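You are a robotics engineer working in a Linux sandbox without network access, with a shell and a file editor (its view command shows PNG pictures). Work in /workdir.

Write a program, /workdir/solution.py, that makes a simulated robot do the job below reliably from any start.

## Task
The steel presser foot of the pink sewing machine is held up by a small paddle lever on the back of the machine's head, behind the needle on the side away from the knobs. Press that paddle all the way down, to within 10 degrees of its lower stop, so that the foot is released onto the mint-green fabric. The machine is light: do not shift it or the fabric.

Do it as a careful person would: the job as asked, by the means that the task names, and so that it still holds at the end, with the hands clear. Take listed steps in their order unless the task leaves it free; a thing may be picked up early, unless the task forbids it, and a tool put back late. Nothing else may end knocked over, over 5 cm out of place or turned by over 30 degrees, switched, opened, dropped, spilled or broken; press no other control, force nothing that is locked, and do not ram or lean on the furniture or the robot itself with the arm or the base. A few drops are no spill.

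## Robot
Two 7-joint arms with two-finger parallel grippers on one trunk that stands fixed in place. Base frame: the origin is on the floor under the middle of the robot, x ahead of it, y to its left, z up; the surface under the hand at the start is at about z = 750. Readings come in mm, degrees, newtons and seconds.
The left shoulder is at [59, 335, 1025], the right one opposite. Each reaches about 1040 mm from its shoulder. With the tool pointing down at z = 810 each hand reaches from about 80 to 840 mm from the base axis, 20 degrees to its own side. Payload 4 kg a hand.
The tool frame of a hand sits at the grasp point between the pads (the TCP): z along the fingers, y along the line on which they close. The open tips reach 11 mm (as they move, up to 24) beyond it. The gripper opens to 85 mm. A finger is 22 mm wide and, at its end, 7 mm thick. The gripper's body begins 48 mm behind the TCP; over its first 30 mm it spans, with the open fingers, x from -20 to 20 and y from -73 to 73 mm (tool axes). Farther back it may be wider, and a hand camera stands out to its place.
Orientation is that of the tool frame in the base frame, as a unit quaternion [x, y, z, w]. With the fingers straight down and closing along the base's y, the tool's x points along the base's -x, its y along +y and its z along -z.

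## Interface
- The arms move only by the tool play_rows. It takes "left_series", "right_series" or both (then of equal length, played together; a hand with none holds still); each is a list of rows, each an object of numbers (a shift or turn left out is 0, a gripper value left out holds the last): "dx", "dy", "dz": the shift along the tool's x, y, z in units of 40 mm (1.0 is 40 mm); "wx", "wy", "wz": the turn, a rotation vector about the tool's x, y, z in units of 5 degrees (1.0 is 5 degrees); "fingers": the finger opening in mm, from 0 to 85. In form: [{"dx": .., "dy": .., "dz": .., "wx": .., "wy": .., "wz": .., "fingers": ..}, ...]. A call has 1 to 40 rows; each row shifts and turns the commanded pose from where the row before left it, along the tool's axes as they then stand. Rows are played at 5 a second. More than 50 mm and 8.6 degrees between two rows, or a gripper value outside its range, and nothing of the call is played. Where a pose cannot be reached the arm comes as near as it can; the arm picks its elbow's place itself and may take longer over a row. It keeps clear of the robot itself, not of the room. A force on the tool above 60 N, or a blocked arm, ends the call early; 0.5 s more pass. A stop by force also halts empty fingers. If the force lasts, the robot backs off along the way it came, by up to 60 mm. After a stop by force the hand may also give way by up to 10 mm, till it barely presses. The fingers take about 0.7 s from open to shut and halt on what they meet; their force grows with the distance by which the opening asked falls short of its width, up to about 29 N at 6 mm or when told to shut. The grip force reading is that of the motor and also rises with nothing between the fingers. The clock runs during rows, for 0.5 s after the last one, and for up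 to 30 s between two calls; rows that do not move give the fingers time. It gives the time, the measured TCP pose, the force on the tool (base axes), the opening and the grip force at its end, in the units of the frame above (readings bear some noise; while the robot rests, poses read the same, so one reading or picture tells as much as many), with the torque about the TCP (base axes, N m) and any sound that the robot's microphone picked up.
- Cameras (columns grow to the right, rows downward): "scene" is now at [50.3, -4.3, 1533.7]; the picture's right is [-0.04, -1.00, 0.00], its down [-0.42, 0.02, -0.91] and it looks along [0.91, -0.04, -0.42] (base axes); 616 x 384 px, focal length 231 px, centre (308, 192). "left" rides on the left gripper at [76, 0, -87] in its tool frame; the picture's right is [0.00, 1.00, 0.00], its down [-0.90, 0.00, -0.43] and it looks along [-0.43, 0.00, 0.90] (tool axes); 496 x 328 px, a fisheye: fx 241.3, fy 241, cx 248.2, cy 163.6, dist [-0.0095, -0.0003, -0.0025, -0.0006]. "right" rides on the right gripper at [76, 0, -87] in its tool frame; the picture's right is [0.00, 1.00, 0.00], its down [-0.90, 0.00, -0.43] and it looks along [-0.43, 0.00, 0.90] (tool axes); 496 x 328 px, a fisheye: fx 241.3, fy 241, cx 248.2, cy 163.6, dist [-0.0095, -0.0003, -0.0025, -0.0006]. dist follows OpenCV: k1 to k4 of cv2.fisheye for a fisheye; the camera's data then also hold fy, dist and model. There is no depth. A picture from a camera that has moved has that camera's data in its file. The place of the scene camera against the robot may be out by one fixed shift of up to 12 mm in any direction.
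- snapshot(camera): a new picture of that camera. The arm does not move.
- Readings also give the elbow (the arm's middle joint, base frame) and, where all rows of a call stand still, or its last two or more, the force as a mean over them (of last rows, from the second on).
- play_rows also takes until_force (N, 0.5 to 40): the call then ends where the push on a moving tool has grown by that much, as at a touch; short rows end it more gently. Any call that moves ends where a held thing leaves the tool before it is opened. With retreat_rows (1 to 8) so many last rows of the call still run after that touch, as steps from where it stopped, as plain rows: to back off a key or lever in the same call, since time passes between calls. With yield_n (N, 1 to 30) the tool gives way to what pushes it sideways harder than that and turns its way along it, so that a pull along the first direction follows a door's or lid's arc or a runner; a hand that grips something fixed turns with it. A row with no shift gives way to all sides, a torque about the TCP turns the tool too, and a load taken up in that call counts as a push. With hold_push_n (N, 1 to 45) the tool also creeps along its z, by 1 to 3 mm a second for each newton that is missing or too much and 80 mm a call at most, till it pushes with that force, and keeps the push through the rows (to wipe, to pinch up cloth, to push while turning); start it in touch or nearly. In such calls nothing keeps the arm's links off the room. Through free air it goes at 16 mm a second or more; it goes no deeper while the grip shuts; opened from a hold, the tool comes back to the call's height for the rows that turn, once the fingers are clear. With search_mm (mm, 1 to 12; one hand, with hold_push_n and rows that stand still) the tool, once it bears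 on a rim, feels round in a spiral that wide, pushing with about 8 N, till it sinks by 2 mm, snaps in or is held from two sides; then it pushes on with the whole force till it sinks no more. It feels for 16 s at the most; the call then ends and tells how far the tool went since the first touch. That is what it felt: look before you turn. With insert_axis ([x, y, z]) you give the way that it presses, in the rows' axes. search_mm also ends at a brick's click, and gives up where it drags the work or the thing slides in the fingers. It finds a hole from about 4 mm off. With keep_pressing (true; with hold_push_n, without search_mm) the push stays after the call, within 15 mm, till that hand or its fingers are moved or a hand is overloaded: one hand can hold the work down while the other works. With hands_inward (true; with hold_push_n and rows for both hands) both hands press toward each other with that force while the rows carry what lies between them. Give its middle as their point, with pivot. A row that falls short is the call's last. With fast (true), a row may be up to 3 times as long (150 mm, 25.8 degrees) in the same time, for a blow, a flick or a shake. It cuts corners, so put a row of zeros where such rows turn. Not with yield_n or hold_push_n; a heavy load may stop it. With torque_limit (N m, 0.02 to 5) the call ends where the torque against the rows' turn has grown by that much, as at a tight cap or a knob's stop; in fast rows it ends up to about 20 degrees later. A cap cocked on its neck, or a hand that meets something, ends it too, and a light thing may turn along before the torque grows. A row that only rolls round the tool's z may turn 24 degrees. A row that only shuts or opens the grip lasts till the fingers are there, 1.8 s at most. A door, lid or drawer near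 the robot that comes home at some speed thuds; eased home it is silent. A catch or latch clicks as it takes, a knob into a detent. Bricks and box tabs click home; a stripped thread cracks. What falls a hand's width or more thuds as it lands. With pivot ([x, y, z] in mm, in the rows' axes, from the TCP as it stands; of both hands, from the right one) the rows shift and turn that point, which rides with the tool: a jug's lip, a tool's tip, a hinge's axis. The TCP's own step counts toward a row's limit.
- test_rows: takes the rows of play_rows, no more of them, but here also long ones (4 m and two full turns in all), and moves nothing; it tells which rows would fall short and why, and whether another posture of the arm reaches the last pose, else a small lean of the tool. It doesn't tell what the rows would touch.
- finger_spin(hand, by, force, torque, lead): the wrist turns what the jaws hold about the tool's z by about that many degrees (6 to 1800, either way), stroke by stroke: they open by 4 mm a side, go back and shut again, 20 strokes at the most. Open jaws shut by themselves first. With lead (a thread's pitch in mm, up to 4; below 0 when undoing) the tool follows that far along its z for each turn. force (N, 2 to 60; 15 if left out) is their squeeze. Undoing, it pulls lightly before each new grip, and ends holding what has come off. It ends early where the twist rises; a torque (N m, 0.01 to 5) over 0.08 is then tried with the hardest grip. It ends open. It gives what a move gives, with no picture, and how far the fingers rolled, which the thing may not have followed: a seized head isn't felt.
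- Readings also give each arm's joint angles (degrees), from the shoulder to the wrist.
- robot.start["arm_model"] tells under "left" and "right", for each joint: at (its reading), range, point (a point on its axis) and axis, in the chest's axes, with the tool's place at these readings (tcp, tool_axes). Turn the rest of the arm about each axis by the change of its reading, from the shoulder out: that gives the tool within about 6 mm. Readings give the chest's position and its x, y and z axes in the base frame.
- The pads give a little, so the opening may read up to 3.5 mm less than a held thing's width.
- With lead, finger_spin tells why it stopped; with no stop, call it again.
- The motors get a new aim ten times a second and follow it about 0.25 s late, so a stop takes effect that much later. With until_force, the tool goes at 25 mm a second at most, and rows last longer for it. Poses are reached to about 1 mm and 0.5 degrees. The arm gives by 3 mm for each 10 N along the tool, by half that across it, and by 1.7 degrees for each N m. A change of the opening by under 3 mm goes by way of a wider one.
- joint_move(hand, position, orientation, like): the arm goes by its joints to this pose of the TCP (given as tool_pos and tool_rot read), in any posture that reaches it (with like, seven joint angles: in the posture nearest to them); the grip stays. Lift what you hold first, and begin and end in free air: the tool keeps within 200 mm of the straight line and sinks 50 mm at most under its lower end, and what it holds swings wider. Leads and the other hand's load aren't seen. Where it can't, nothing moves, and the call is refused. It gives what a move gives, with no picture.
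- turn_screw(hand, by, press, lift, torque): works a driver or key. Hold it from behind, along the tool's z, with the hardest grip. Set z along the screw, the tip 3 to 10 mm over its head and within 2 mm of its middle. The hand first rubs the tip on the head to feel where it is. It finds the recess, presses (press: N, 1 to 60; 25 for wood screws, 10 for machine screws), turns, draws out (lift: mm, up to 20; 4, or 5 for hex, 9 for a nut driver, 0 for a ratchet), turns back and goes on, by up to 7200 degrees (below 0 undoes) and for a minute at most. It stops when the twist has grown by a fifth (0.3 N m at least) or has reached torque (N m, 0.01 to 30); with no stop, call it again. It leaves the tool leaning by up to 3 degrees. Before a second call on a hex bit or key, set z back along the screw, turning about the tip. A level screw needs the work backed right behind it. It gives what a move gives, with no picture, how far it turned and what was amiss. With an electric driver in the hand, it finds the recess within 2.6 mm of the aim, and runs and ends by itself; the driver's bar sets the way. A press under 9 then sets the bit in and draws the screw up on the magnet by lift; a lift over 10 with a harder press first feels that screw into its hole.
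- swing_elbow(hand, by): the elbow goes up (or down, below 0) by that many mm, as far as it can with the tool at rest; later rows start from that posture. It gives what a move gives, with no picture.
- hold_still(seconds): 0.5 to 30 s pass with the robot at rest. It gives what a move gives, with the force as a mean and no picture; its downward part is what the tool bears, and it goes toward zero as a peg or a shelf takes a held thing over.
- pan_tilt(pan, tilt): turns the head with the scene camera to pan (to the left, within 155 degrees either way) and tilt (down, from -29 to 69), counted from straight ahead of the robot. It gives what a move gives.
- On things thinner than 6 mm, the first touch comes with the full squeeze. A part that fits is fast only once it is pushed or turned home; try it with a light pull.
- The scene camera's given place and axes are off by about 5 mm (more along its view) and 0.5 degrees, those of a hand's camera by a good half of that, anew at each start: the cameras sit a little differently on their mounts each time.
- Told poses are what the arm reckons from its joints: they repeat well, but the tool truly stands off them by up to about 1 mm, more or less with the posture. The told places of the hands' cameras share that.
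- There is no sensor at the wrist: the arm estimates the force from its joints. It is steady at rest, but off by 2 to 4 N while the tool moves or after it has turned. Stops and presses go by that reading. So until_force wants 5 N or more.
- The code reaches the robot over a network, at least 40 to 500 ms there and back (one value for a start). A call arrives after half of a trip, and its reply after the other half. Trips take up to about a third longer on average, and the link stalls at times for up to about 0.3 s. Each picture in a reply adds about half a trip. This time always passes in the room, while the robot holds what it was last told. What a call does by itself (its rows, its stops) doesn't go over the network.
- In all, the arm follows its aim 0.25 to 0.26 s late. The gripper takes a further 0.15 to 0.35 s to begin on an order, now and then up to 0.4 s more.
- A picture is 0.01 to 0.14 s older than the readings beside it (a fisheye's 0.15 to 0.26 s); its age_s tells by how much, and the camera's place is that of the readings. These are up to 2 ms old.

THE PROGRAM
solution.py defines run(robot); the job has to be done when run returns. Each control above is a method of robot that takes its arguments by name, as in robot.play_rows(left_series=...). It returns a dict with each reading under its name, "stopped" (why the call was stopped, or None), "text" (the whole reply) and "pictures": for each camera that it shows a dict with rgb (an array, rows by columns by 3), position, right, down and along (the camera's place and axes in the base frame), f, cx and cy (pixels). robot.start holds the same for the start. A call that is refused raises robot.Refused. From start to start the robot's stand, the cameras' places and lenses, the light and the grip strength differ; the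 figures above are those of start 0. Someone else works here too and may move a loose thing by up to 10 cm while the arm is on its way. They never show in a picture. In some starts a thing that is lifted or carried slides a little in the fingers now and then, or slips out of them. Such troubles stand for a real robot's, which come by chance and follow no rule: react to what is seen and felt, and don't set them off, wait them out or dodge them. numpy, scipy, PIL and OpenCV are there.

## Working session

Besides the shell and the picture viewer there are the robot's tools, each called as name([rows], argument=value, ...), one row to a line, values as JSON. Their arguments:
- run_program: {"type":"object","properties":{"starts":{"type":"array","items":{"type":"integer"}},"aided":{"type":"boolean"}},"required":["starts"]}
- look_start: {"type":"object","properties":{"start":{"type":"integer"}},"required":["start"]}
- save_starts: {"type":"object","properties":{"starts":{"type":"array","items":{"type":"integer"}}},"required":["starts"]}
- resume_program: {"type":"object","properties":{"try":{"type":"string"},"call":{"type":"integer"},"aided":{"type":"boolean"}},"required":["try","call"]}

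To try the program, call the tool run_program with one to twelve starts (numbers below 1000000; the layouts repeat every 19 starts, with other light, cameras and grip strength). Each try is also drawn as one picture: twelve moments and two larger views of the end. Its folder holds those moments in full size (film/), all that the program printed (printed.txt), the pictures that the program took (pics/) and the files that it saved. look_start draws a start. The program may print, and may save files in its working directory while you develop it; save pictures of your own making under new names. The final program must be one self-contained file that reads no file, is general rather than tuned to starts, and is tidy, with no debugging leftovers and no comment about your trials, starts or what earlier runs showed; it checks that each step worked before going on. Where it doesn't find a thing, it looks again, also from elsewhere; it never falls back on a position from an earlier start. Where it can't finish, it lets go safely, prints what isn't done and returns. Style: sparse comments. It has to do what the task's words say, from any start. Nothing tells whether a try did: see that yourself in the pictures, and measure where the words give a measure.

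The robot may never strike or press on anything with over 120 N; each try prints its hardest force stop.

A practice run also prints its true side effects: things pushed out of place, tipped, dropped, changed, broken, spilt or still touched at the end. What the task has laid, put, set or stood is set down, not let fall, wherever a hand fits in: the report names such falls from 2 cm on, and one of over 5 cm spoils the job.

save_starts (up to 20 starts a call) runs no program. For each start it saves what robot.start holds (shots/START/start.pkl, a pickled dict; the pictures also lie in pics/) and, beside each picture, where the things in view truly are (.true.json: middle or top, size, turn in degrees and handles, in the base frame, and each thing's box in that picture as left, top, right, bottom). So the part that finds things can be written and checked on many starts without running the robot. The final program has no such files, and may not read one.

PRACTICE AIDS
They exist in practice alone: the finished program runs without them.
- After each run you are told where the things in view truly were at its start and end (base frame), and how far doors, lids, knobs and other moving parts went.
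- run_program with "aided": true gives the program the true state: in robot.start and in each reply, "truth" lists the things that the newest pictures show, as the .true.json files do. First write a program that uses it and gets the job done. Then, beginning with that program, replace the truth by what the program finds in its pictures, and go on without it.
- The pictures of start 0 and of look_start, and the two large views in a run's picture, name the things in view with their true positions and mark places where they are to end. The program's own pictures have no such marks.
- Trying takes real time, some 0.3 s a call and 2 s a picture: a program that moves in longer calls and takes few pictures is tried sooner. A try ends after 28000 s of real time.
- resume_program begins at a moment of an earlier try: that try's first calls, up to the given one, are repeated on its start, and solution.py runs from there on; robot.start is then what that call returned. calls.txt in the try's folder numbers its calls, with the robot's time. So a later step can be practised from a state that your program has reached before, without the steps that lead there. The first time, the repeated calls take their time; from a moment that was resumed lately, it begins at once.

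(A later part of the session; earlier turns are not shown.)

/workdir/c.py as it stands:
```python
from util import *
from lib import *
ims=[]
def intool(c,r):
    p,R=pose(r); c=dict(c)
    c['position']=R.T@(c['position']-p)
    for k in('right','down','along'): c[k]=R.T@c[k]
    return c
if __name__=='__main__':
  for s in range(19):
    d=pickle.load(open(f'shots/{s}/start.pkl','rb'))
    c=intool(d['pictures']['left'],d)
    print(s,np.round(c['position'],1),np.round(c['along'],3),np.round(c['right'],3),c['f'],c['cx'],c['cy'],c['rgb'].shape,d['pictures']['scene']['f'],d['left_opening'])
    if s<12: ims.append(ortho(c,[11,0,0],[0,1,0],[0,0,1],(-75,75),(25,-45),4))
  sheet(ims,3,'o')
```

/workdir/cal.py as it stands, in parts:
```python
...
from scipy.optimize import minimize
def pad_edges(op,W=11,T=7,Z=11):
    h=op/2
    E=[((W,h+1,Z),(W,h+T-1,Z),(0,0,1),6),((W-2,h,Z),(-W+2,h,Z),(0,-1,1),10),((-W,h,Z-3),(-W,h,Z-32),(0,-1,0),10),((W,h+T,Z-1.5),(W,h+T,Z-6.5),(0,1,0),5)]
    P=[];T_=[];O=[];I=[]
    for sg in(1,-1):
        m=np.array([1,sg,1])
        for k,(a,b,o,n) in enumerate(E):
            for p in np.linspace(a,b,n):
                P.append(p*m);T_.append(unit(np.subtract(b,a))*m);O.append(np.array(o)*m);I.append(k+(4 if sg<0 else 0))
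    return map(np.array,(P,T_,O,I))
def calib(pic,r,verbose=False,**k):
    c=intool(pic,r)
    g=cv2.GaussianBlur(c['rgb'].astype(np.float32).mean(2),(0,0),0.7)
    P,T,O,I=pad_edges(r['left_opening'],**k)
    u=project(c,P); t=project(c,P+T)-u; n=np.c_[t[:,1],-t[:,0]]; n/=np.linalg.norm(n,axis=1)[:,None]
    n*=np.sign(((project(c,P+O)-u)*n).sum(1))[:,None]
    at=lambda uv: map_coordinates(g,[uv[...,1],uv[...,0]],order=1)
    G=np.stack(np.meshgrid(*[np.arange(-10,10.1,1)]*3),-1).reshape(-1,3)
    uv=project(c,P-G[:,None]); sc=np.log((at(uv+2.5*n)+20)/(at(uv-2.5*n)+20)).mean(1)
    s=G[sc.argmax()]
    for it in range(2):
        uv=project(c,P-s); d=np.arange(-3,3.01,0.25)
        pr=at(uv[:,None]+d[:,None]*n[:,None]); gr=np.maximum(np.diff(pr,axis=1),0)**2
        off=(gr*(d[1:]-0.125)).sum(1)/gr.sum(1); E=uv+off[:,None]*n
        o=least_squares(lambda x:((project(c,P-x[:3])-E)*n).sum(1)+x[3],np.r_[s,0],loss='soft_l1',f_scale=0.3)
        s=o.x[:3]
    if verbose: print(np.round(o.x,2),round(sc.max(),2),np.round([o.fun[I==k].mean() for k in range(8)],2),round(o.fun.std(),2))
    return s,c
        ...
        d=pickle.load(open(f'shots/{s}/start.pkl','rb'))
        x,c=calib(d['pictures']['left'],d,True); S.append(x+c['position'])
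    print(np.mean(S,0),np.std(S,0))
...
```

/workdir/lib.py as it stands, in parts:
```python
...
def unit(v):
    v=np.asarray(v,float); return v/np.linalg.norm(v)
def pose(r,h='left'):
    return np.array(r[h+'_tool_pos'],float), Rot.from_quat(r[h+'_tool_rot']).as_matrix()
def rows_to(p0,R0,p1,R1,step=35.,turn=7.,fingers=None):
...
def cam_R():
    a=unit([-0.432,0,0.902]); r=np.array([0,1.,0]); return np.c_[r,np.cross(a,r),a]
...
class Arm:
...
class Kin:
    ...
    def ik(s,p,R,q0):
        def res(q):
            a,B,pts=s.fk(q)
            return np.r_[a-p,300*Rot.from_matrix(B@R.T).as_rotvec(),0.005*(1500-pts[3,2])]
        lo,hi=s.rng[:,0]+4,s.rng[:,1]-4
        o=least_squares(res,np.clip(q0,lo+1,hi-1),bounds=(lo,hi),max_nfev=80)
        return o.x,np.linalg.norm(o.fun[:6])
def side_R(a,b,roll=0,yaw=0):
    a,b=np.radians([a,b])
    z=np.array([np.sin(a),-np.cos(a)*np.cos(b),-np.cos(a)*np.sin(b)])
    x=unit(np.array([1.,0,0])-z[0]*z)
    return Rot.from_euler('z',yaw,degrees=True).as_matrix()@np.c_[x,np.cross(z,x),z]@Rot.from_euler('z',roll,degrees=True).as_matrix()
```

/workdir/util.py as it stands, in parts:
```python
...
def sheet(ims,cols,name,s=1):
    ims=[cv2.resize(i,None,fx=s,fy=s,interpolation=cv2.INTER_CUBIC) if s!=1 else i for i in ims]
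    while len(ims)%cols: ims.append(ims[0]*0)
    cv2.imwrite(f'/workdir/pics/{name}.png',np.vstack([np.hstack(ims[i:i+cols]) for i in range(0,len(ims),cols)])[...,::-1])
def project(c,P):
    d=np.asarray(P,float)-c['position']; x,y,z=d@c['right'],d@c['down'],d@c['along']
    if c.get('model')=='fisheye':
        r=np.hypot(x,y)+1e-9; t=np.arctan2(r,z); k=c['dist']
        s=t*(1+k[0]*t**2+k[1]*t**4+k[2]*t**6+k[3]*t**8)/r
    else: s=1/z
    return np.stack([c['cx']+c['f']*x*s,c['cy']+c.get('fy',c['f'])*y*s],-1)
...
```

```bash
cd /workdir; sed -i 's/gr=np.maximum(np.diff(pr,axis=1),0)\*\*2/gr=np.maximum(np.diff(pr,axis=1),0)**2+1e-6/' cal.py; python3 cal.py; cat > d.py <<'E'
from cal import *
ims=[]
for s in (0,5):
    d=pickle.load(open(f'shots/{s}/start.pkl','rb'))
    x,c=calib(d['pictures']['left'],d)
    P,*_=pad_edges(d['left_opening'])
    im=cv2.resize(np.uint8(255*(c['rgb']/255.)**0.7),None,fx=8,fy=8,interpolation=cv2.INTER_CUBIC)
    for u in project(c,P-x): cv2.circle(im,tuple(int(a) for a in (u+0.5)*8),2,(255,0,0),-1)
    ims+=[im[185*8:260*8,118*8:178*8],im[185*8:260*8,310*8:370*8]]
sheet(ims,4,'o')
E
python3 d.py
```

```text
[ 0.6   1.78 -4.19 -0.4 ] 1.02 [ 0.68 -1.16  0.4  -0.41  1.21 -0.64  0.27 -0.29] 0.77
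[ 2.52  0.79  1.08 -0.53] 0.93 [ 1.17 -1.07  0.26 -0.27  1.18 -0.91  0.25 -0.38] 0.82
[ 1.75  1.13 -1.   -0.45] 1.06 [ 0.76 -1.1   0.28 -0.34  1.27 -0.74  0.31 -0.29] 0.77
[ 1.19  1.62  3.16 -0.39] 0.92 [ 0.96 -0.95  0.42 -0.25  0.87 -0.96  0.26 -0.45] 0.78
[ 0.21 -1.8  -0.09 -0.53] 0.86 [ 0.84 -0.99  0.17 -0.52  1.05 -0.92  0.32 -0.27] 0.86
[ 0.96  1.18 -1.61 -0.27] 1.05 [ 1.18 -0.69  0.22 -0.22  0.54 -1.04  0.32 -0.39] 0.82
[-2.73  2.63  3.07 -0.41] 0.98 [ 1.07 -0.97  0.36 -0.38  0.83 -1.12  0.25 -0.32] 0.85
[-1.54  1.56 -0.6  -0.49] 0.86 [ 0.95 -1.03  0.23 -0.29  0.97 -1.16  0.33 -0.34] 0.82
[-2.05 -3.12 -1.72 -0.52] 1.03 [ 1.36 -1.    0.27 -0.49  1.14 -0.67  0.24 -0.39] 0.8
[ 2.35 -0.03 -4.43 -0.54] 0.95 [ 0.5  -1.32  0.34 -0.24  1.19 -0.44  0.24 -0.4 ] 0.78
[-0.64 -2.99 -5.83 -0.4 ] 1.03 [ 0.91 -1.05  0.34 -0.4   1.27 -0.66  0.24 -0.25] 0.76
[ 2.53  3.   -1.58 -0.3 ] 0.92 [ 0.95 -0.54  0.17 -0.55  0.84 -1.23  0.39 -0.18] 0.82
[ 3.46  0.32  4.39 -0.74] 0.91 [ 0.92 -1.06  0.27 -0.39  1.09 -0.92  0.26 -0.26] 0.78
[-2.03 -0.23  1.68 -0.61] 0.99 [ 1.08 -1.09  0.28 -0.39  1.56 -0.66  0.26 -0.41] 0.84
[ 2.32  2.61 -1.95 -0.5 ] 1.0 [ 0.99 -0.76  0.35 -0.28  0.81 -0.88  0.33 -0.41] 0.71
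[ 0.48 -1.78 -4.64 -0.67] 0.95 [ 0.67 -1.15  0.32 -0.38  1.22 -0.5   0.26 -0.33] 0.73
[ 1.66  1.7   2.17 -0.5 ] 0.9 [ 1.66 -1.08  0.34 -0.34  1.39 -0.97  0.21 -0.54] 0.99
[ 1.99 -0.41 -3.07 -0.43] 1.0 [ 1.27 -0.78  0.28 -0.3   1.06 -0.82  0.18 -0.36] 0.79
[ 0.66  0.11  0.12 -0.38] 0.84 [ 0.66 -0.97  0.25 -0.44  1.   -0.9   0.37 -0.23] 0.83
[ 76.87049126   0.4654658  -87.34015296] [1.80100839 1.68665214 2.81557903]
[ 1.85  2.28 -2.4  -0.43] 0.79 [ 1.15 -0.65  0.23 -0.42  1.   -1.24  0.35 -0.24] 0.8
     [ 76.48  -0.17 -85.74] [ 78.33   2.11 -88.14]
[ 1.7   2.2  -1.87 -0.42] 0.82 [ 1.19 -0.68  0.21 -0.38  1.04 -1.22  0.35 -0.26] 0.81
     [ 7.669e+01  8.000e-02 -8.613e+01] [ 78.39   2.28 -88.  ]
[ 1.67  1.91 -3.23 -0.42] 0.72 [ 2.32  0.07  0.05  0.22 -0.5  -0.35  0.09 -0.73] 0.87
     [ 76.41   0.29 -86.04] [ 78.08   2.19 -89.28]
[ 1.44  2.25 -1.72 -0.4 ] 0.82 [ 1.2  -0.77  0.21 -0.53  1.12 -1.02  0.34 -0.28] 0.79
     [ 7.676e+01 -2.000e-02 -8.653e+01] [ 78.21   2.23 -88.25]
[ 0.4   2.05 -2.63 -0.37] 0.73 [ 0.74 -0.26  0.17 -1.3   1.88 -0.51  0.31  0.08] 0.94
     [ 77.65   0.28 -86.31] [ 78.05   2.33 -88.94]
[ 1.61  2.02 -1.97 -0.44] 0.82 [ 1.14 -0.75  0.21 -0.36  1.25 -1.13  0.32 -0.28] 0.81
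     [ 76.82   0.33 -86.  ] [ 78.43   2.36 -87.97]
[ 2.11  2.11 -2.08 -0.46] 0.49 [ 1.59 -0.74  0.25 -1.21  0.99 -1.24  0.29 -0.48] 1.09
     [ 7.658e+01  3.000e-02 -8.599e+01] [ 78.69   2.13 -88.07]
[ 1.73  2.31 -0.9  -0.15] 0.46 [ 1.07 -0.4   0.02 -0.96  0.26 -1.69  0.68 -0.27] 1.17
     [ 76.83  -1.02 -86.23] [ 78.56   1.3  -87.12]
[ 1.75  1.75 -0.7  -0.18] 0.6 [ 1.42 -0.51  0.12 -0.55  0.67 -1.48  0.54 -0.17] 0.92
     [ 76.34   0.4  -87.36] [ 78.09   2.15 -88.05]
```

View /workdir/pics/o.png

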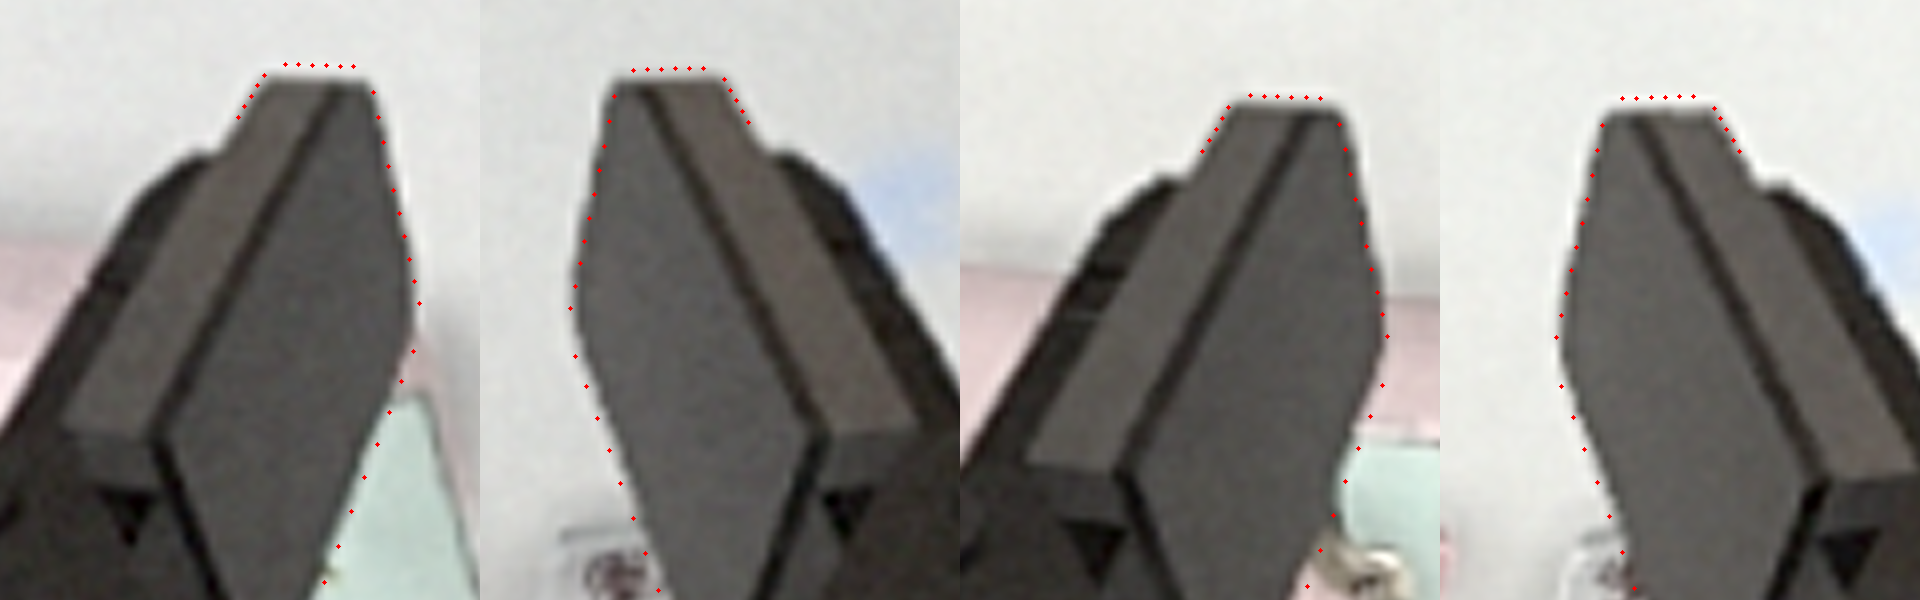

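```bash
cd /workdir; cat > cal2.py <<'E'
from cal import *
def edges(c,op,s):
    g=cv2.GaussianBlur(c['rgb'].astype(np.float32).mean(2),(0,0),0.7)
    P,T,O,I=pad_edges(op)
    u=project(c,P); t=project(c,P+T)-u; n=np.c_[t[:,1],-t[:,0]]; n/=np.linalg.norm(n,axis=1)[:,None]
    n*=np.sign(((project(c,P+O)-u)*n).sum(1))[:,None]
    at=lambda uv: map_coordinates(g,[uv[...,1],uv[...,0]],order=1)
    E=project(c,P-s)
    for it in range(3):
        d=np.arange(-3,3.01,0.25)
        pr=at(E[:,None]+d[:,None]*n[:,None]); gr=np.maximum(np.diff(pr,axis=1),0)**2+1e-6
        E=E+((gr*(d[1:]-0.125)).sum(1)/gr.sum(1))[:,None]*n
    return E,n
D=[]
for s in range(19):
    d=pickle.load(open(f'shots/{s}/start.pkl','rb'))
    x,c=calib(d['pictures']['left'],d)
    E,n=edges(c,d['left_opening'],x)
    a=unit([-0.4304,0,0.9026]); c.update(position=np.array([76.15,0,-86.56]),along=a,right=np.array([0,1.,0]),down=np.cross(a,[0,1,0]))
    D.append((c,E,n))
def res(x,rot=True):
    op,W,T,Z,tilt,bias=x[:6]; S=x[6:].reshape(-1,6); out=[]
    P,_,_,I=pad_edges(op,W,T,Z); sg=np.sign(P[:,1])
    Q=P.copy(); Q[:,1]+=sg*tilt*(Z-P[:,2]); Q[:,2]+=tilt*(abs(P[:,1])-op/2)
    for (c,E,n),s in zip(D,S):
        Rm=Rot.from_rotvec(np.radians(s[3:])).as_matrix()
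        out.append((((project(c,(Q-s[:3]-c['position'])@Rm+c['position'])-E)*n).sum(1)+bias)/0.4)
    return np.r_[np.concatenate(out),(S/[2,2,2,.25,.25,.25]).ravel(),(W-11)*20]
o=least_squares(res,np.r_[85.2,11,7,11,0,0,np.zeros(19*6)],loss='soft_l1')
np.set_printoptions(suppress=True,precision=3,linewidth=150)
print(o.x[:6]); S=o.x[6:].reshape(-1,6); print(S,S.mean(0),S.std(0)); r=o.fun[:19*62].reshape(19,62)*.4; print(r.mean(0),r.std())
E
python3 cal2.py
cat > body.py <<'E'
def run(robot):
    T={t['name']:t for t in robot.start['truth']}
    C=np.array(T['presser foot']['centre'])-[11,50,824]
    A=Arm(robot); K=Kin(robot.start)
    R=side_R(12,20)
    tcp=lambda t: C+t-24*R[:,2]
    p=tcp([40,200,1000])
    q,e=K.ik(p,R,np.array([0,60,0,60,-70,70,30]))
    r=robot.joint_move(hand='left',position=list(map(float,p)),orientation=list(map(float,Rot.from_matrix(R).as_quat())),like=list(map(float,q)))
    def show(r,p): 
        a,B=pose(r); return np.round(a-p,1).tolist(),np.round(np.degrees(Rot.from_matrix(B@R.T).as_rotvec()),1).tolist()
    print(show(r,p))
    for t in ([75,110,910],[70,60,905],[70,60,900],[68,60,895],[66,60,895],[64,60,895],[74,60,895],[74,120,895],[40,200,1000]):
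        r=robot.play_rows(left_series=rows_to(p,R,tcp(t),R,step=15)); p=tcp(t)
        r2=robot.hold_still(seconds=0.5); r3=robot.hold_still(seconds=1.0)
        c=robot.snapshot(camera='left')['pictures']['left']; a,B=pose(r3)
        print(t,show(r,p),show(r2,p)[0],show(r3,p),np.round(B.T@(c['position']-a),1),r3['left_ft_force'],r3['left_joint angles'][3])
E
cat lib.py body.py > solution.py
```

```text
[80.752 10.99  10.833 12.422  0.009 -3.739]
[[ 0.008  1.651 -3.349 -0.11  -0.267  0.055]
 [ 1.731  0.335  1.893 -0.063  0.091 -0.043]
 [ 1.09   1.644 -0.393 -0.189 -0.023  0.097]
 [ 0.742  1.493  3.571 -0.073  0.065 -0.139]
 [-1.126 -1.223  1.039  0.043  0.062  0.242]
 [ 0.096  0.166 -0.853  0.066 -0.051 -0.223]
 [-3.653  1.542  3.625 -0.211  0.132 -0.15 ]
 [-1.836  1.139  0.264  0.036  0.087 -0.046]
 [-3.217 -3.077 -0.485 -0.132  0.007  0.059]
 [ 2.312 -0.598 -3.769 -0.277 -0.069  0.087]
 [-0.683 -2.285 -4.875 -0.059 -0.341  0.174]
 [ 1.384  2.513 -0.871  0.103 -0.088  0.015]
 [ 0.896 -0.003  3.875 -0.018  0.835  0.065]
 [-3.556 -0.18   2.538 -0.141  0.137  0.273]
 [ 1.103  2.283 -0.947 -0.132 -0.026 -0.143]
 [-1.224 -1.283 -3.887 -0.187  0.016  0.175]
 [ 1.526  1.402  3.012 -0.128  0.154 -0.175]
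 [ 0.427 -0.81  -1.973 -0.053 -0.172 -0.138]
 [-0.136  0.993  0.801  0.022  0.007  0.188]] [-0.217  0.3   -0.041 -0.079  0.029  0.02 ] [1.756 1.506 2.643 0.1   0.229 0.148]
[-0.029  0.019  0.075 -0.017 -0.034 -0.008  0.349 -0.021 -0.038 -0.101 -0.085 -0.164 -0.196 -0.313 -0.105  0.559 -0.029 -0.003  0.022  0.032 -0.119
 -0.064 -0.215 -0.197  0.123 -0.538  0.271 -0.087 -0.101 -0.057 -0.011 -0.041  0.017  0.095 -0.005 -0.043 -0.015  0.398 -0.06  -0.08  -0.086 -0.122
 -0.131 -0.199 -0.169  0.155  0.829  0.004  0.043  0.064 -0.112 -0.08  -0.135  0.03  -0.123 -0.003 -0.135  0.383 -0.075 -0.106 -0.117  0.005] 0.4562154400778397
```

run_program(starts=[2], aided=true)

```text
start 2: the program ran to its end; ended at 43 s after 37 calls; force stops 0; side effects: none; picture: runs/005_start2/film.png
truly, at the start (base frame, mm): handwheel middle [766.0, -193.0, 908.0], turned to 0.0 degrees (shut 0.0, open 360.0); start and stop button middle [721.0, -150.0, 854.0], slid to -0.0 (shut 0.0, open 2.0); lint brush middle [691.0, -266.0, 754.0], turned -82.0 degrees; sewing machine middle [764.0, -71.0, 879.0], turned -90.0 degrees; presser foot middle [775.0, -21.0, 824.0], slid to 4.5 (shut 0.0, open 7.0)
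truly, at the end (base frame, mm): presser foot lever middle [820.0, -23.0, 872.0], turned to 54.2 degrees (shut 0.0, open 75.0); needle bar middle [770.0, -21.0, 854.0], slid to 0.1 (shut 0.0, open 15.0); thread tension knob middle [716.0, -50.0, 924.0], turned to 135.0 degrees (shut 0.0, open 270.0); dotted fabric piece middle [761.0, 14.0, 802.0], its own corners [[717.0, 54.0, 792.0], [717.0, -27.0, 804.0], [805.0, -27.0, 804.0], [805.0, 54.0, 790.0]], 96% lying open; floral fabric piece middle [762.0, 15.0, 800.0], its own corners [[718.0, 54.0, 788.0], [718.0, -26.0, 803.0], [806.0, -26.0, 803.0], [806.0, 54.0, 788.0]], 98% lying open; presser foot middle [775.0, -21.0, 824.0], slid to 4.5 (shut 0.0, open 7.0); pin dish middle [830.0, 280.0, 756.0], turned -90.0 degrees; sewing machine middle [764.0, -71.0, 879.0], turned -90.0 degrees; pedal cord middle [939.0, 30.0, 753.0]; handwheel middle [766.0, -193.0, 908.0], turned to 0.0 degrees (shut 0.0, open 360.0); start and stop button middle [721.0, -150.0, 854.0], slid to -0.0 (shut 0.0, open 2.0); yellow felt strip middle [883.0, -55.0, 751.0], its own corners [[852.0, 60.0, 751.0], [851.0, -170.0, 751.0], [915.0, -170.0, 751.0], [916.0, 60.0, 751.0]], 100% lying open; empty bobbin middle [829.0, 390.0, 760.0], turned -90.0 degrees; lint brush middle [691.0, -266.0, 754.0], turned -82.0 degrees; bobbin of yellow thread middle [829.0, 421.0, 760.0], turned -42.0 degrees; bobbin of pink thread middle [861.0, 421.0, 760.0], turned -81.0 degrees
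truly, parts that move: handwheel turns from 0 (shut) to 360 (open) degrees: 0 at the start, 0 to 0 on the way, 0 at the end; start and stop button slides from 0 (shut) to 2 (open) mm: -0 at the start, -0 to -0 on the way, -0 at the end; presser foot slides from 0 (shut) to 7 (open) mm: 4.5 at the start, 4.5 to 4.5 on the way, 4.5 at the end; sewing pedal turns from 0 (shut) to 10 (open) degrees: -0 at the start, -0 to -0 on the way, -0 at the end; presser foot lever turns from 0 (shut) to 75 (open) degrees: 54.2 at the start, 54.2 to 54.2 on the way, 54.2 at the end; needle bar slides from 0 (shut) to 15 (open) mm: 0.1 at the start, 0.1 to 0.1 on the way, 0.1 at the end; bobbin cover slides from 0 (shut) to 34 (open) mm: 0 at the start, 0 to 0 on the way, 0 at the end; bobbin winder spindle turns from 0 (shut) to 360 (open) degrees: 0 at the start, 0 to 0 on the way, 0 at the end
([-0.1, 0.1, -0.4], [-0.2, 0.0, -0.3])
[75, 110, 910] ([-0.3, 0.1, -0.6], [-0.1, -0.0, 0.0]) [-0.4, 0.6, -0.0] ([-0.4, 0.6, -0.2], [-0.1, -0.0, 0.0]) [ 76.   -0.1 -87.4] [-4.9, -1.5, 2.2] 31.0
[70, 60, 905] ([-1.0, 0.4, -0.3], [-0.1, -0.0, 0.0]) [-0.9, 0.7, -0.1] ([-0.9, 0.7, -0.1], [-0.1, -0.0, 0.0]) [ 76.1  -0.7 -87.1] [-4.9, -0.8, 1.4] 33.8
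[70, 60, 900] ([-0.4, 0.7, 0.1], [-0.2, -0.1, 0.1]) [-0.5, 0.7, 0.2] ([-0.5, 0.7, 0.1], [-0.1, -0.0, 0.0]) [ 75.8  -0.5 -87.1] [-6.2, -1.5, 1.4] 33.7
[68, 60, 895] ([-0.0, 0.1, 0.3], [-0.2, -0.1, 0.1]) [-0.3, 0.4, -0.2] ([-0.3, 0.4, -0.2], [-0.1, -0.0, 0.0]) [ 76.3  -0.4 -87.1] [-5.9, -1.0, 1.5] 34.5
[66, 60, 895] ([-0.4, 0.3, 0.5], [-0.2, -0.1, 0.1]) [-0.3, 0.2, 0.1] ([-0.3, 0.2, 0.2], [-0.1, -0.0, 0.0]) [ 76.   -0.9 -87.3] [-5.5, -1.4, 1.3] 35.6
[64, 60, 895] ([-0.6, -0.1, -0.0], [-0.2, -0.1, 0.1]) [-0.5, 0.0, -0.1] ([-0.5, 0.0, -0.0], [-0.1, -0.0, 0.0]) [ 76.1  -0.5 -87.1] [-6.0, -2.0, 1.3] 36.6
[74, 60, 895] ([-1.1, 0.4, -0.4], [-0.1, -0.0, 0.0]) [-1.1, 0.3, -0.2] ([-1.1, 0.3, -0.4], [-0.1, -0.0, 0.0]) [ 76.1  -0.4 -87.3] [-5.7, -2.1, 0.8] 31.7
[74, 120, 895] ([-1.2, -0.1, 0.3], [-0.2, -0.1, 0.1]) [-1.2, -0.3, -0.2] ([-1.2, -0.3, -0.1], [-0.1, -0.0, 0.0]) [ 76.   -0.3 -87.4] [-5.1, -2.8, -0.1] 31.9
[40, 200, 1000] ([-0.8, 1.9, 0.1], [-0.1, -0.1, 0.2]) [-0.9, 1.2, 0.1] ([-0.9, 1.2, 0.3], [-0.1, 0.0, 0.1]) [ 76.1  -0.6 -86.9] [-6.4, -2.6, 0.3] 42.2
```

```bash
cd /workdir; sed -i 's/E=\[((W,h+1,Z).*/E=[((W,h+1.5,Z),(W,h+T-1.5,Z),(0,0,1),6),((W-3,h,Z),(-W+3,h,Z),(0,-1,1),10),((-W,h,Z-5),(-W,h,Z-32),(0,-1,0),10),((W,h+T,Z-2.5),(W,h+T,Z-5.5),(0,1,0),5)]/' cal.py; sed -i 's/(W-11)\*20\]/(W-11)*20,bias*1000]/' cal2.py; python3 cal2.py
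```

```text
[84.96   9.688  8.061 12.296 -0.003 -0.   ]
[[ 0.665  1.636 -3.444 -0.127 -0.131  0.049]
 [ 2.588  0.31   1.925 -0.076  0.109 -0.045]
 [ 1.916  1.65  -0.372 -0.199  0.017  0.097]
 [ 1.459  1.31   3.433 -0.15   0.172 -0.17 ]
 [-0.438 -1.603  0.913 -0.082  0.17   0.156]
 [ 0.936  0.282 -0.826  0.101 -0.028 -0.191]
 [-2.511  1.564  3.673 -0.215 -0.02  -0.141]
 [-0.91   1.194  0.23   0.05   0.077 -0.027]
 [-2.251 -3.159 -0.437 -0.136 -0.051  0.026]
 [ 3.006 -0.665 -3.767 -0.297  0.044  0.071]
 [-0.154 -2.364 -5.049 -0.068 -0.133  0.142]
 [ 2.148  2.604 -0.891  0.115 -0.013  0.052]
 [ 2.009 -0.008  4.08  -0.023  0.693  0.067]
 [-2.473 -0.2    2.584 -0.146  0.019  0.263]
 [ 1.905  2.292 -0.921 -0.145  0.022 -0.131]
 [-0.503 -1.325 -3.905 -0.191  0.104  0.151]
 [ 2.405  1.513  3.047 -0.096  0.159 -0.141]
 [ 1.158 -0.796 -1.99  -0.04  -0.09  -0.141]
 [ 0.768  0.825  0.838 -0.043 -0.01   0.134]] [ 0.617  0.266 -0.046 -0.093  0.058  0.012] [1.692 1.553 2.681 0.103 0.174 0.13 ]
[-0.006  0.05   0.079 -0.    -0.044 -0.044  0.029 -0.07  -0.054 -0.087 -0.033 -0.06  -0.078 -0.087 -0.179  0.316 -0.018  0.017  0.04  -0.059 -0.119
 -0.099 -0.163 -0.224  0.342 -0.213  0.137 -0.001 -0.045 -0.054 -0.053 -0.022  0.052  0.098  0.012 -0.048 -0.055  0.042 -0.097 -0.082 -0.065 -0.067
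 -0.065 -0.06  -0.089  0.119  0.553  0.114  0.028  0.066 -0.03  -0.14  -0.011 -0.002 -0.153 -0.021 -0.136  0.175  0.009 -0.034 -0.045 -0.122] 0.48586655731212186
```

save_starts(starts=[19,20,21,22,23,24,25,26,27,28,29,30,31,32,33,34,35,36,37,38])

```text
shots/19: start.pkl, pics/000_scene.true.json, pics/000_right.true.json, pics/000_left.true.json
shots/20: start.pkl, pics/000_scene.true.json, pics/000_right.true.json, pics/000_left.true.json
shots/21: start.pkl, pics/000_scene.true.json, pics/000_right.true.json, pics/000_left.true.json
shots/22: start.pkl, pics/000_scene.true.json, pics/000_right.true.json, pics/000_left.true.json
shots/23: start.pkl, pics/000_scene.true.json, pics/000_right.true.json, pics/000_left.true.json
shots/24: start.pkl, pics/000_scene.true.json, pics/000_right.true.json, pics/000_left.true.json
shots/25: start.pkl, pics/000_scene.true.json, pics/000_right.true.json, pics/000_left.true.json
shots/26: start.pkl, pics/000_scene.true.json, pics/000_right.true.json, pics/000_left.true.json
shots/27: start.pkl, pics/000_scene.true.json, pics/000_right.true.json, pics/000_left.true.json
shots/28: start.pkl, pics/000_scene.true.json, pics/000_right.true.json, pics/000_left.true.json
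shots/29: start.pkl, pics/000_scene.true.json, pics/000_right.true.json, pics/000_left.true.json
shots/30: start.pkl, pics/000_scene.true.json, pics/000_right.true.json, pics/000_left.true.json
shots/31: start.pkl, pics/000_scene.true.json, pics/000_right.true.json, pics/000_left.true.json
shots/32: start.pkl, pics/000_scene.true.json, pics/000_right.true.json, pics/000_left.true.json
shots/33: start.pkl, pics/000_scene.true.json, pics/000_right.true.json, pics/000_left.true.json
shots/34: start.pkl, pics/000_scene.true.json, pics/000_right.true.json, pics/000_left.true.json
shots/35: start.pkl, pics/000_scene.true.json, pics/000_right.true.json, pics/000_left.true.json
shots/36: start.pkl, pics/000_scene.true.json, pics/000_right.true.json, pics/000_left.true.json
shots/37: start.pkl, pics/000_scene.true.json, pics/000_right.true.json, pics/000_left.true.json
shots/38: start.pkl, pics/000_scene.true.json, pics/000_right.true.json, pics/000_left.true.json
```

```bash
cd /workdir; sed -i 's/def pad_edges(op,W=11,T=7,Z=11)/def pad_edges(op,W=10,T=8,Z=12)/' cal.py; sed -i 's/(W-11)\*20,bias\*1000/(W-11)*.01,bias*1000,tilt*1e5/; s/range(19)/range(39)/; s/19\*/39*/g; s/reshape(19/reshape(39/; s/print(S,S.mean/print(S.mean/; s/print(r.mean(0),r.std())/print(np.median(r,0),r.std(1))/' cal2.py; python3 cal2.py
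cat > e.py <<'E'
from util import *
def feat(rgb):
    L=np.log(cv2.GaussianBlur(rgb.astype(np.float32),(0,0),0.8)+8)
    a=L[...,0]-L[...,1]; b=L[...,2]-L[...,1]
    g=rgb[...,1]; m=(g>np.percentile(g,60))&(rgb.max(2)<250)
    for _ in range(1):
        a0,b0=np.median(a[m]),np.median(b[m])
    return a-a0,b-b0,(a0,b0)
if __name__=='__main__':
  ims=[]
  P=[pickle.load(open(f'shots/{s}/start.pkl','rb'))['pictures']['scene'] for s in (4,8,17,11)]
  v=pickle.load(open('runs/003_start11/views.pkl','rb')); P+=[v[i][1]['pictures']['left'] for i in (0,3,5,6,8)]
  v=pickle.load(open('runs/004_start1/views.pkl','rb')); P+=[v[i][1]['pictures']['left'] for i in (0,8,9)]
  for c in P:
    a,b,w=feat(c['rgb']); print(np.round(w,3))
    ims.append(cv2.resize(cv2.applyColorMap(np.uint8(np.clip((a+0.1)/0.5,0,1)*255),cv2.COLORMAP_TURBO)[...,::-1],(496,328)))
  sheet(ims,4,'o')
E
python3 e.py
```

```text
[83.843  9.577  8.012 10.089 -0.    -0.   ]
[-0.204  0.134  0.247 -0.075 -0.013 -0.007] [1.58  1.466 3.277 0.118 0.159 0.133]
[-0.019  0.036  0.081 -0.009 -0.045 -0.031 -0.003 -0.033 -0.025 -0.031 -0.017 -0.032 -0.05  -0.044 -0.004  0.285  0.025  0.029  0.031  0.029 -0.011
 -0.045  0.002  0.055  0.03   0.016  0.008 -0.003 -0.007  0.01   0.006 -0.029  0.008  0.089 -0.004 -0.051 -0.047 -0.003 -0.055 -0.028 -0.034 -0.02
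 -0.011  0.012 -0.048  0.062  0.317  0.082  0.085  0.083  0.038  0.067 -0.029 -0.011 -0.067 -0.016 -0.099  0.006 -0.022  0.014  0.018  0.036] [0.16  0.106 0.176 0.299 0.149 0.579 0.367 0.169 0.158 0.203 0.421 0.557 0.136 0.095 0.616 0.148 0.775 0.218 0.868 0.096 0.786 0.238 0.154 0.128
 0.311 0.159 0.259 0.16  0.121 0.303 0.168 0.148 0.201 0.592 0.151 0.168 0.163 0.117 0.423]
[ 0.028 -0.045]
[ 0.034 -0.045]
[-0.03  -0.001]
[ 0.012 -0.024]
[0.031 0.007]
[0.032 0.008]
[0.033 0.004]
[ 0.039 -0.01 ]
[ 0.04  -0.013]
[ 0.027 -0.036]
[ 0.025 -0.035]
[ 0.035 -0.037]
```

View /workdir/pics/o.png

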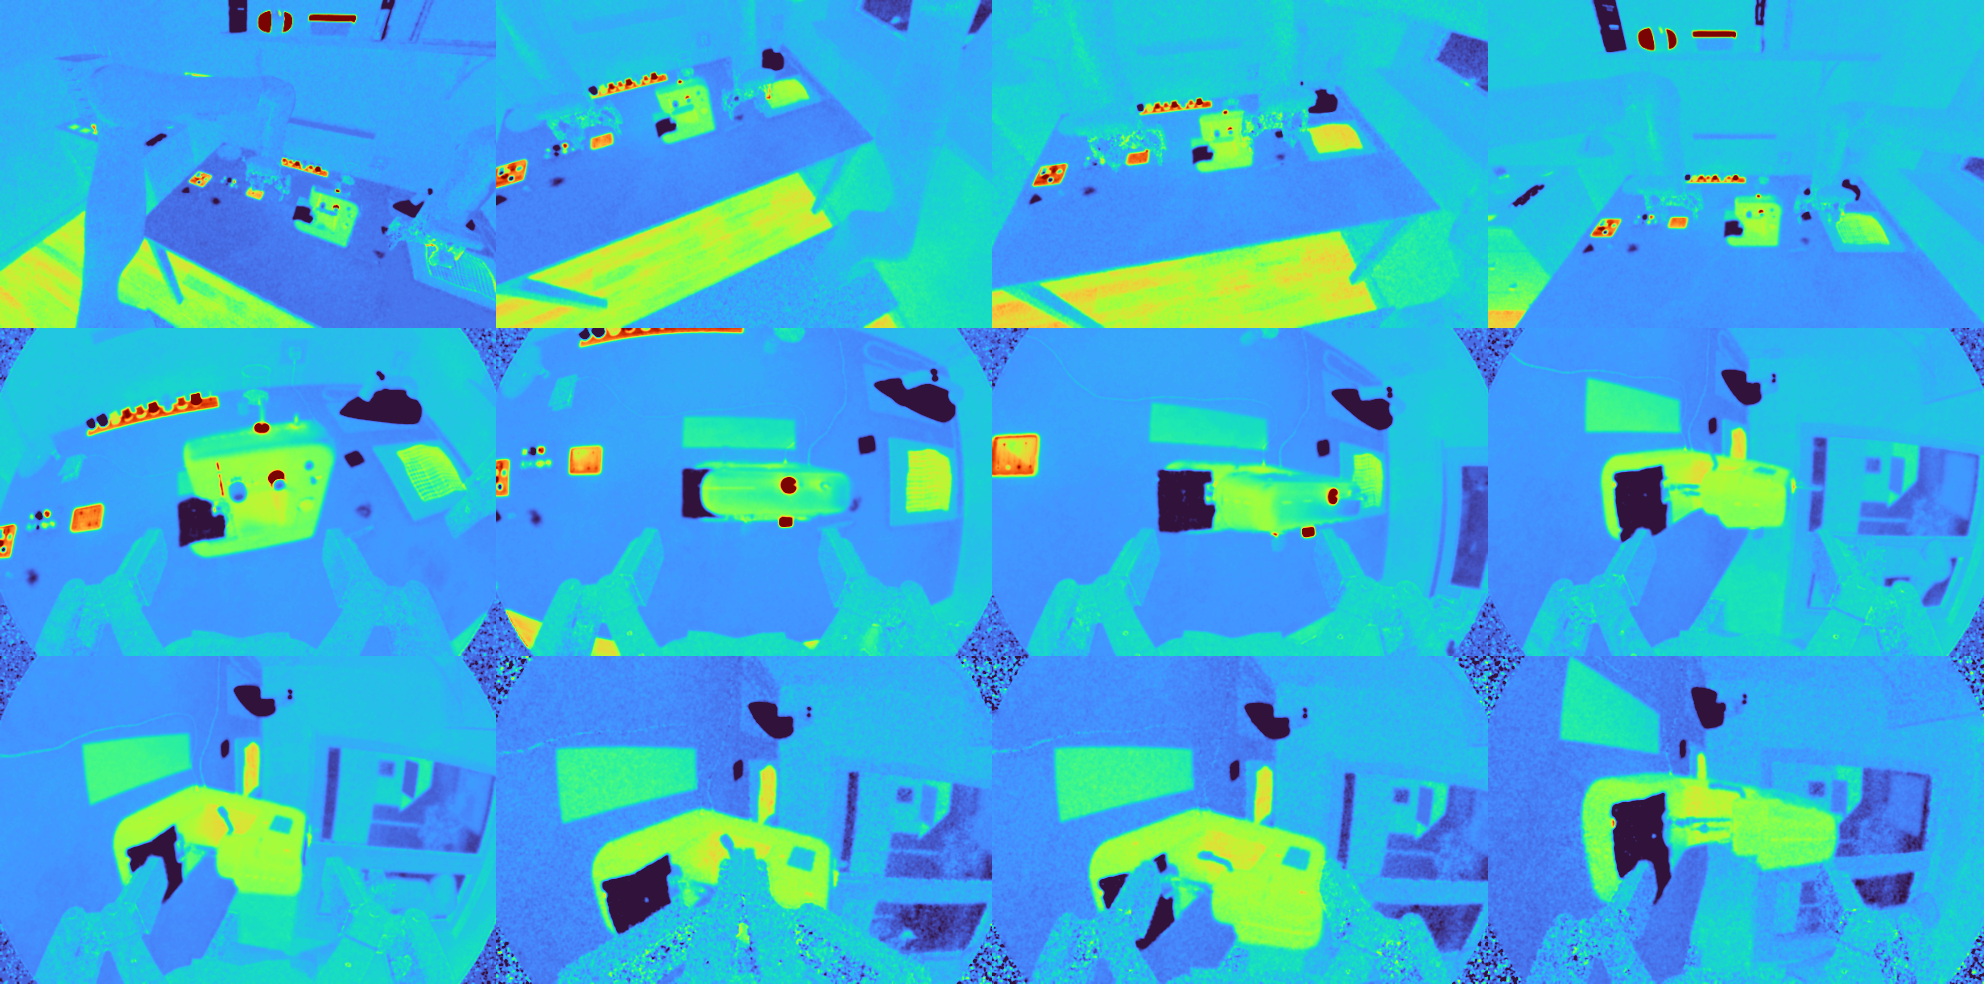

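```bash
cd /workdir; sed -i 's/def pad_edges(op,W=10,T=8,Z=12)/def pad_edges(op,W=9.6,T=8,Z=11)/; s/P,T,O,I=pad_edges(r\[.left_opening.\]/P,T,O,I=pad_edges(84.4/' cal.py
cat > fitm.py <<'E'
from cal import *
from e import feat
def rectify(c,img,target,half,n):
    a=unit(target-c['position']); r=unit(np.cross(c['down'],a)); d=np.cross(a,r)
    f=n/2*np.linalg.norm(target-c['position'])/half
    g=(np.arange(n)-n/2)/f
    uv=project(c,c['position']+a+g[None,:,None]*r+g[:,None,None]*d).astype(np.float32)
    return dict(position=c['position'],right=r,down=d,along=a,f=f,cx=n/2,cy=n/2),cv2.remap(img,uv[...,0],uv[...,1],cv2.INTER_LINEAR)
ANG=np.radians([0,22.5,45,67.5,90])
def ring(z,x0,x1,y0,y1,r):
    out=[]
    for sx,x in((-1,x0+r),(1,x1-r)):
        for sy,y in((-1,y0+r),(1,y1-r)):
            out.append(np.c_[x+sx*r*np.cos(ANG),y+sy*r*np.sin(ANG),np.full(5,z)])
    return np.vstack(out)
M=np.array([[3,-50,50,-107,107,25],[12,-57,57,-114,114,30],[45,-52,52,-114,114,30],[53,-46,46,-107,107,25],
 [45,-52,52,-114,-45,20],[145,-38,38,-114,-45,20],
 [142,-39,39,-114,76,20],[205,-27,27,-114,76,18],[215,-18,18,-105,67,12],
 [114,-12,32,22,70,12],[122,-15,35,20,73,15],[145,-15,35,20,73,15]],float)
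PARTS=[(0,4),(4,6),(6,9),(9,12)]
def sil(v,parts,n):
    m=np.zeros((n,n),np.uint8)
    for P in parts:
        cv2.fillConvexPoly(m,cv2.convexHull(np.int32(project(v,P)*16+.5)),1,8,4)
    return m
def views():
    out=[]
    for run,s,C in (('002_start11',11,[664,-71,750]),('003_start11',11,[664,-71,750]),('004_start1',1,[714,-21,750])):
        d=pickle.load(open(f'shots/{s}/start.pkl','rb')); x,c=calib(d['pictures']['left'],d); x=x+c['position']-[76.15,0,-86.56]; print(s,x)
        V=pickle.load(open(f'runs/{run}/views.pkl','rb'))
        for i,r in enumerate(V):
            if run[2]=='4' and i not in(0,1,8,9): continue
            if run[2]=='2' and i==3: continue
            c=dict((r if isinstance(r,dict) else r[1])['pictures']['left'])
            R=np.c_[c['right'],c['down'],c['along']]@cam_R().T
            c['position']=c['position']+R@x-C; c['R']=R; c['s']=s
            out.append(c)
    return out
if __name__=='__main__':
    N=480; VV=[]
    for c in views():
        a,b,_=feat(c['rgb']); p=a+0.4*np.minimum(b,0)
        w=np.clip((p-0.08)/0.04,-1,1); w[a<-0.1]=0
        dark=cv2.dilate(np.uint8(c['rgb'].max(2)<85),np.ones((3,3)))>0; w[dark]=0
        v,W=rectify(c,w.astype(np.float32),np.array([0,10,110.]),190,N)
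        VV.append((v,W,c))
    def score(M,sh):
        parts=[np.vstack([ring(*m) for m in M[a:b]]) for a,b in PARTS]
        return sum(cv2.mean(W,m:=sil(v,[P-c['R']@sh*(c['s']==11) for P in parts],N))[0]*cv2.countNonZero(m) for v,W,c in VV)-0.5*((M-M0)**2).sum()
    M0=M.copy(); x=np.r_[M.ravel(),0,0,0]; f=lambda x:score(x[:-3].reshape(-1,6),x[-3:]); best=f(x)
    for st in (4,2,2,2,1,1,1,1,.5,.5,.5):
        for i in range(len(x)):
            for sg in(1,-1):
                y=x.copy(); y[i]+=sg*st*(.5 if i>=len(x)-3 else 1); s=f(y)
                if s>best: x,best=y,s; break
        print(st,best,x[-3:])
    M=x[:-3].reshape(-1,6); print(M.tolist()); np.save('M.npy',M)
    parts=[np.vstack([ring(*m) for m in M[a:b]]) for a,b in PARTS]; ims=[]
    for v,W,c in VV:
        im=rectify(c,c['rgb'],np.array([0,10,110.]),190,N)[1]
        for P,col in zip(parts,((255,0,0),(0,160,0),(0,0,255),(0,0,0))):
            cv2.polylines(im,[cv2.convexHull(np.int32(project(v,P-c['R']@x[-3:]*(c['s']==11))*16))],True,col,1,16,4)
        ims.append(im)
    sheet([ims[i] for i in (0,1,2,3,5,6,7,8,10,11,19,20)],4,'o')
E
time python3 fitm.py
```

```text
11 [ 1.49076568  2.50662517 -1.62138738]
11 [ 1.49076568  2.50662517 -1.62138738]
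1 [2.27216982 0.608754   1.37799976]
4 447590.9643614068 [0. 0. 0.]
2 453058.86260901444 [ 0. -1. -1.]
2 456907.2292070516 [ 0. -1. -2.]
2 458341.7634406999 [ 0. -1. -2.]
1 459468.8122402106 [ 0.  -1.5 -2. ]
1 460239.9884339009 [ 0.  -1.5 -2. ]
1 460619.26196526637 [ 0.  -1.5 -2. ]
1 461243.47069629637 [ 0.  -1.5 -2. ]
0.5 461436.6648045477 [ 0.  -1.5 -2. ]
0.5 461521.95737615606 [ 0.  -1.5 -2. ]
0.5 461586.6570412559 [ 0.  -1.5 -2. ]
[[-1.5, -51.5, 54.0, -111.0, 105.5, 25.5], [2.0, -48.5, 56.0, -126.5, 109.0, 26.0], [30.0, -37.0, 48.0, -127.0, 102.0, 32.5], [41.0, -31.5, 43.5, -106.5, 101.0, 33.0], [31.5, -51.0, 53.5, -117.0, -49.0, 18.0], [139.5, -33.0, 36.0, -117.5, -52.5, 20.0], [142.0, -31.5, 35.0, -123.5, 74.0, 24.5], [192.5, -25.0, 27.0, -108.0, 75.0, 15.0], [209.0, -19.5, 20.0, -89.5, 74.0, 16.5], [118.0, -9.0, 26.0, 26.0, 68.5, 11.0], [120.0, -15.0, 29.0, 24.0, 71.0, 19.0], [146.0, -18.0, 31.0, 22.5, 71.0, 16.0]]
real	0m9.762s
user	0m9.634s
sys	0m0.252s
```

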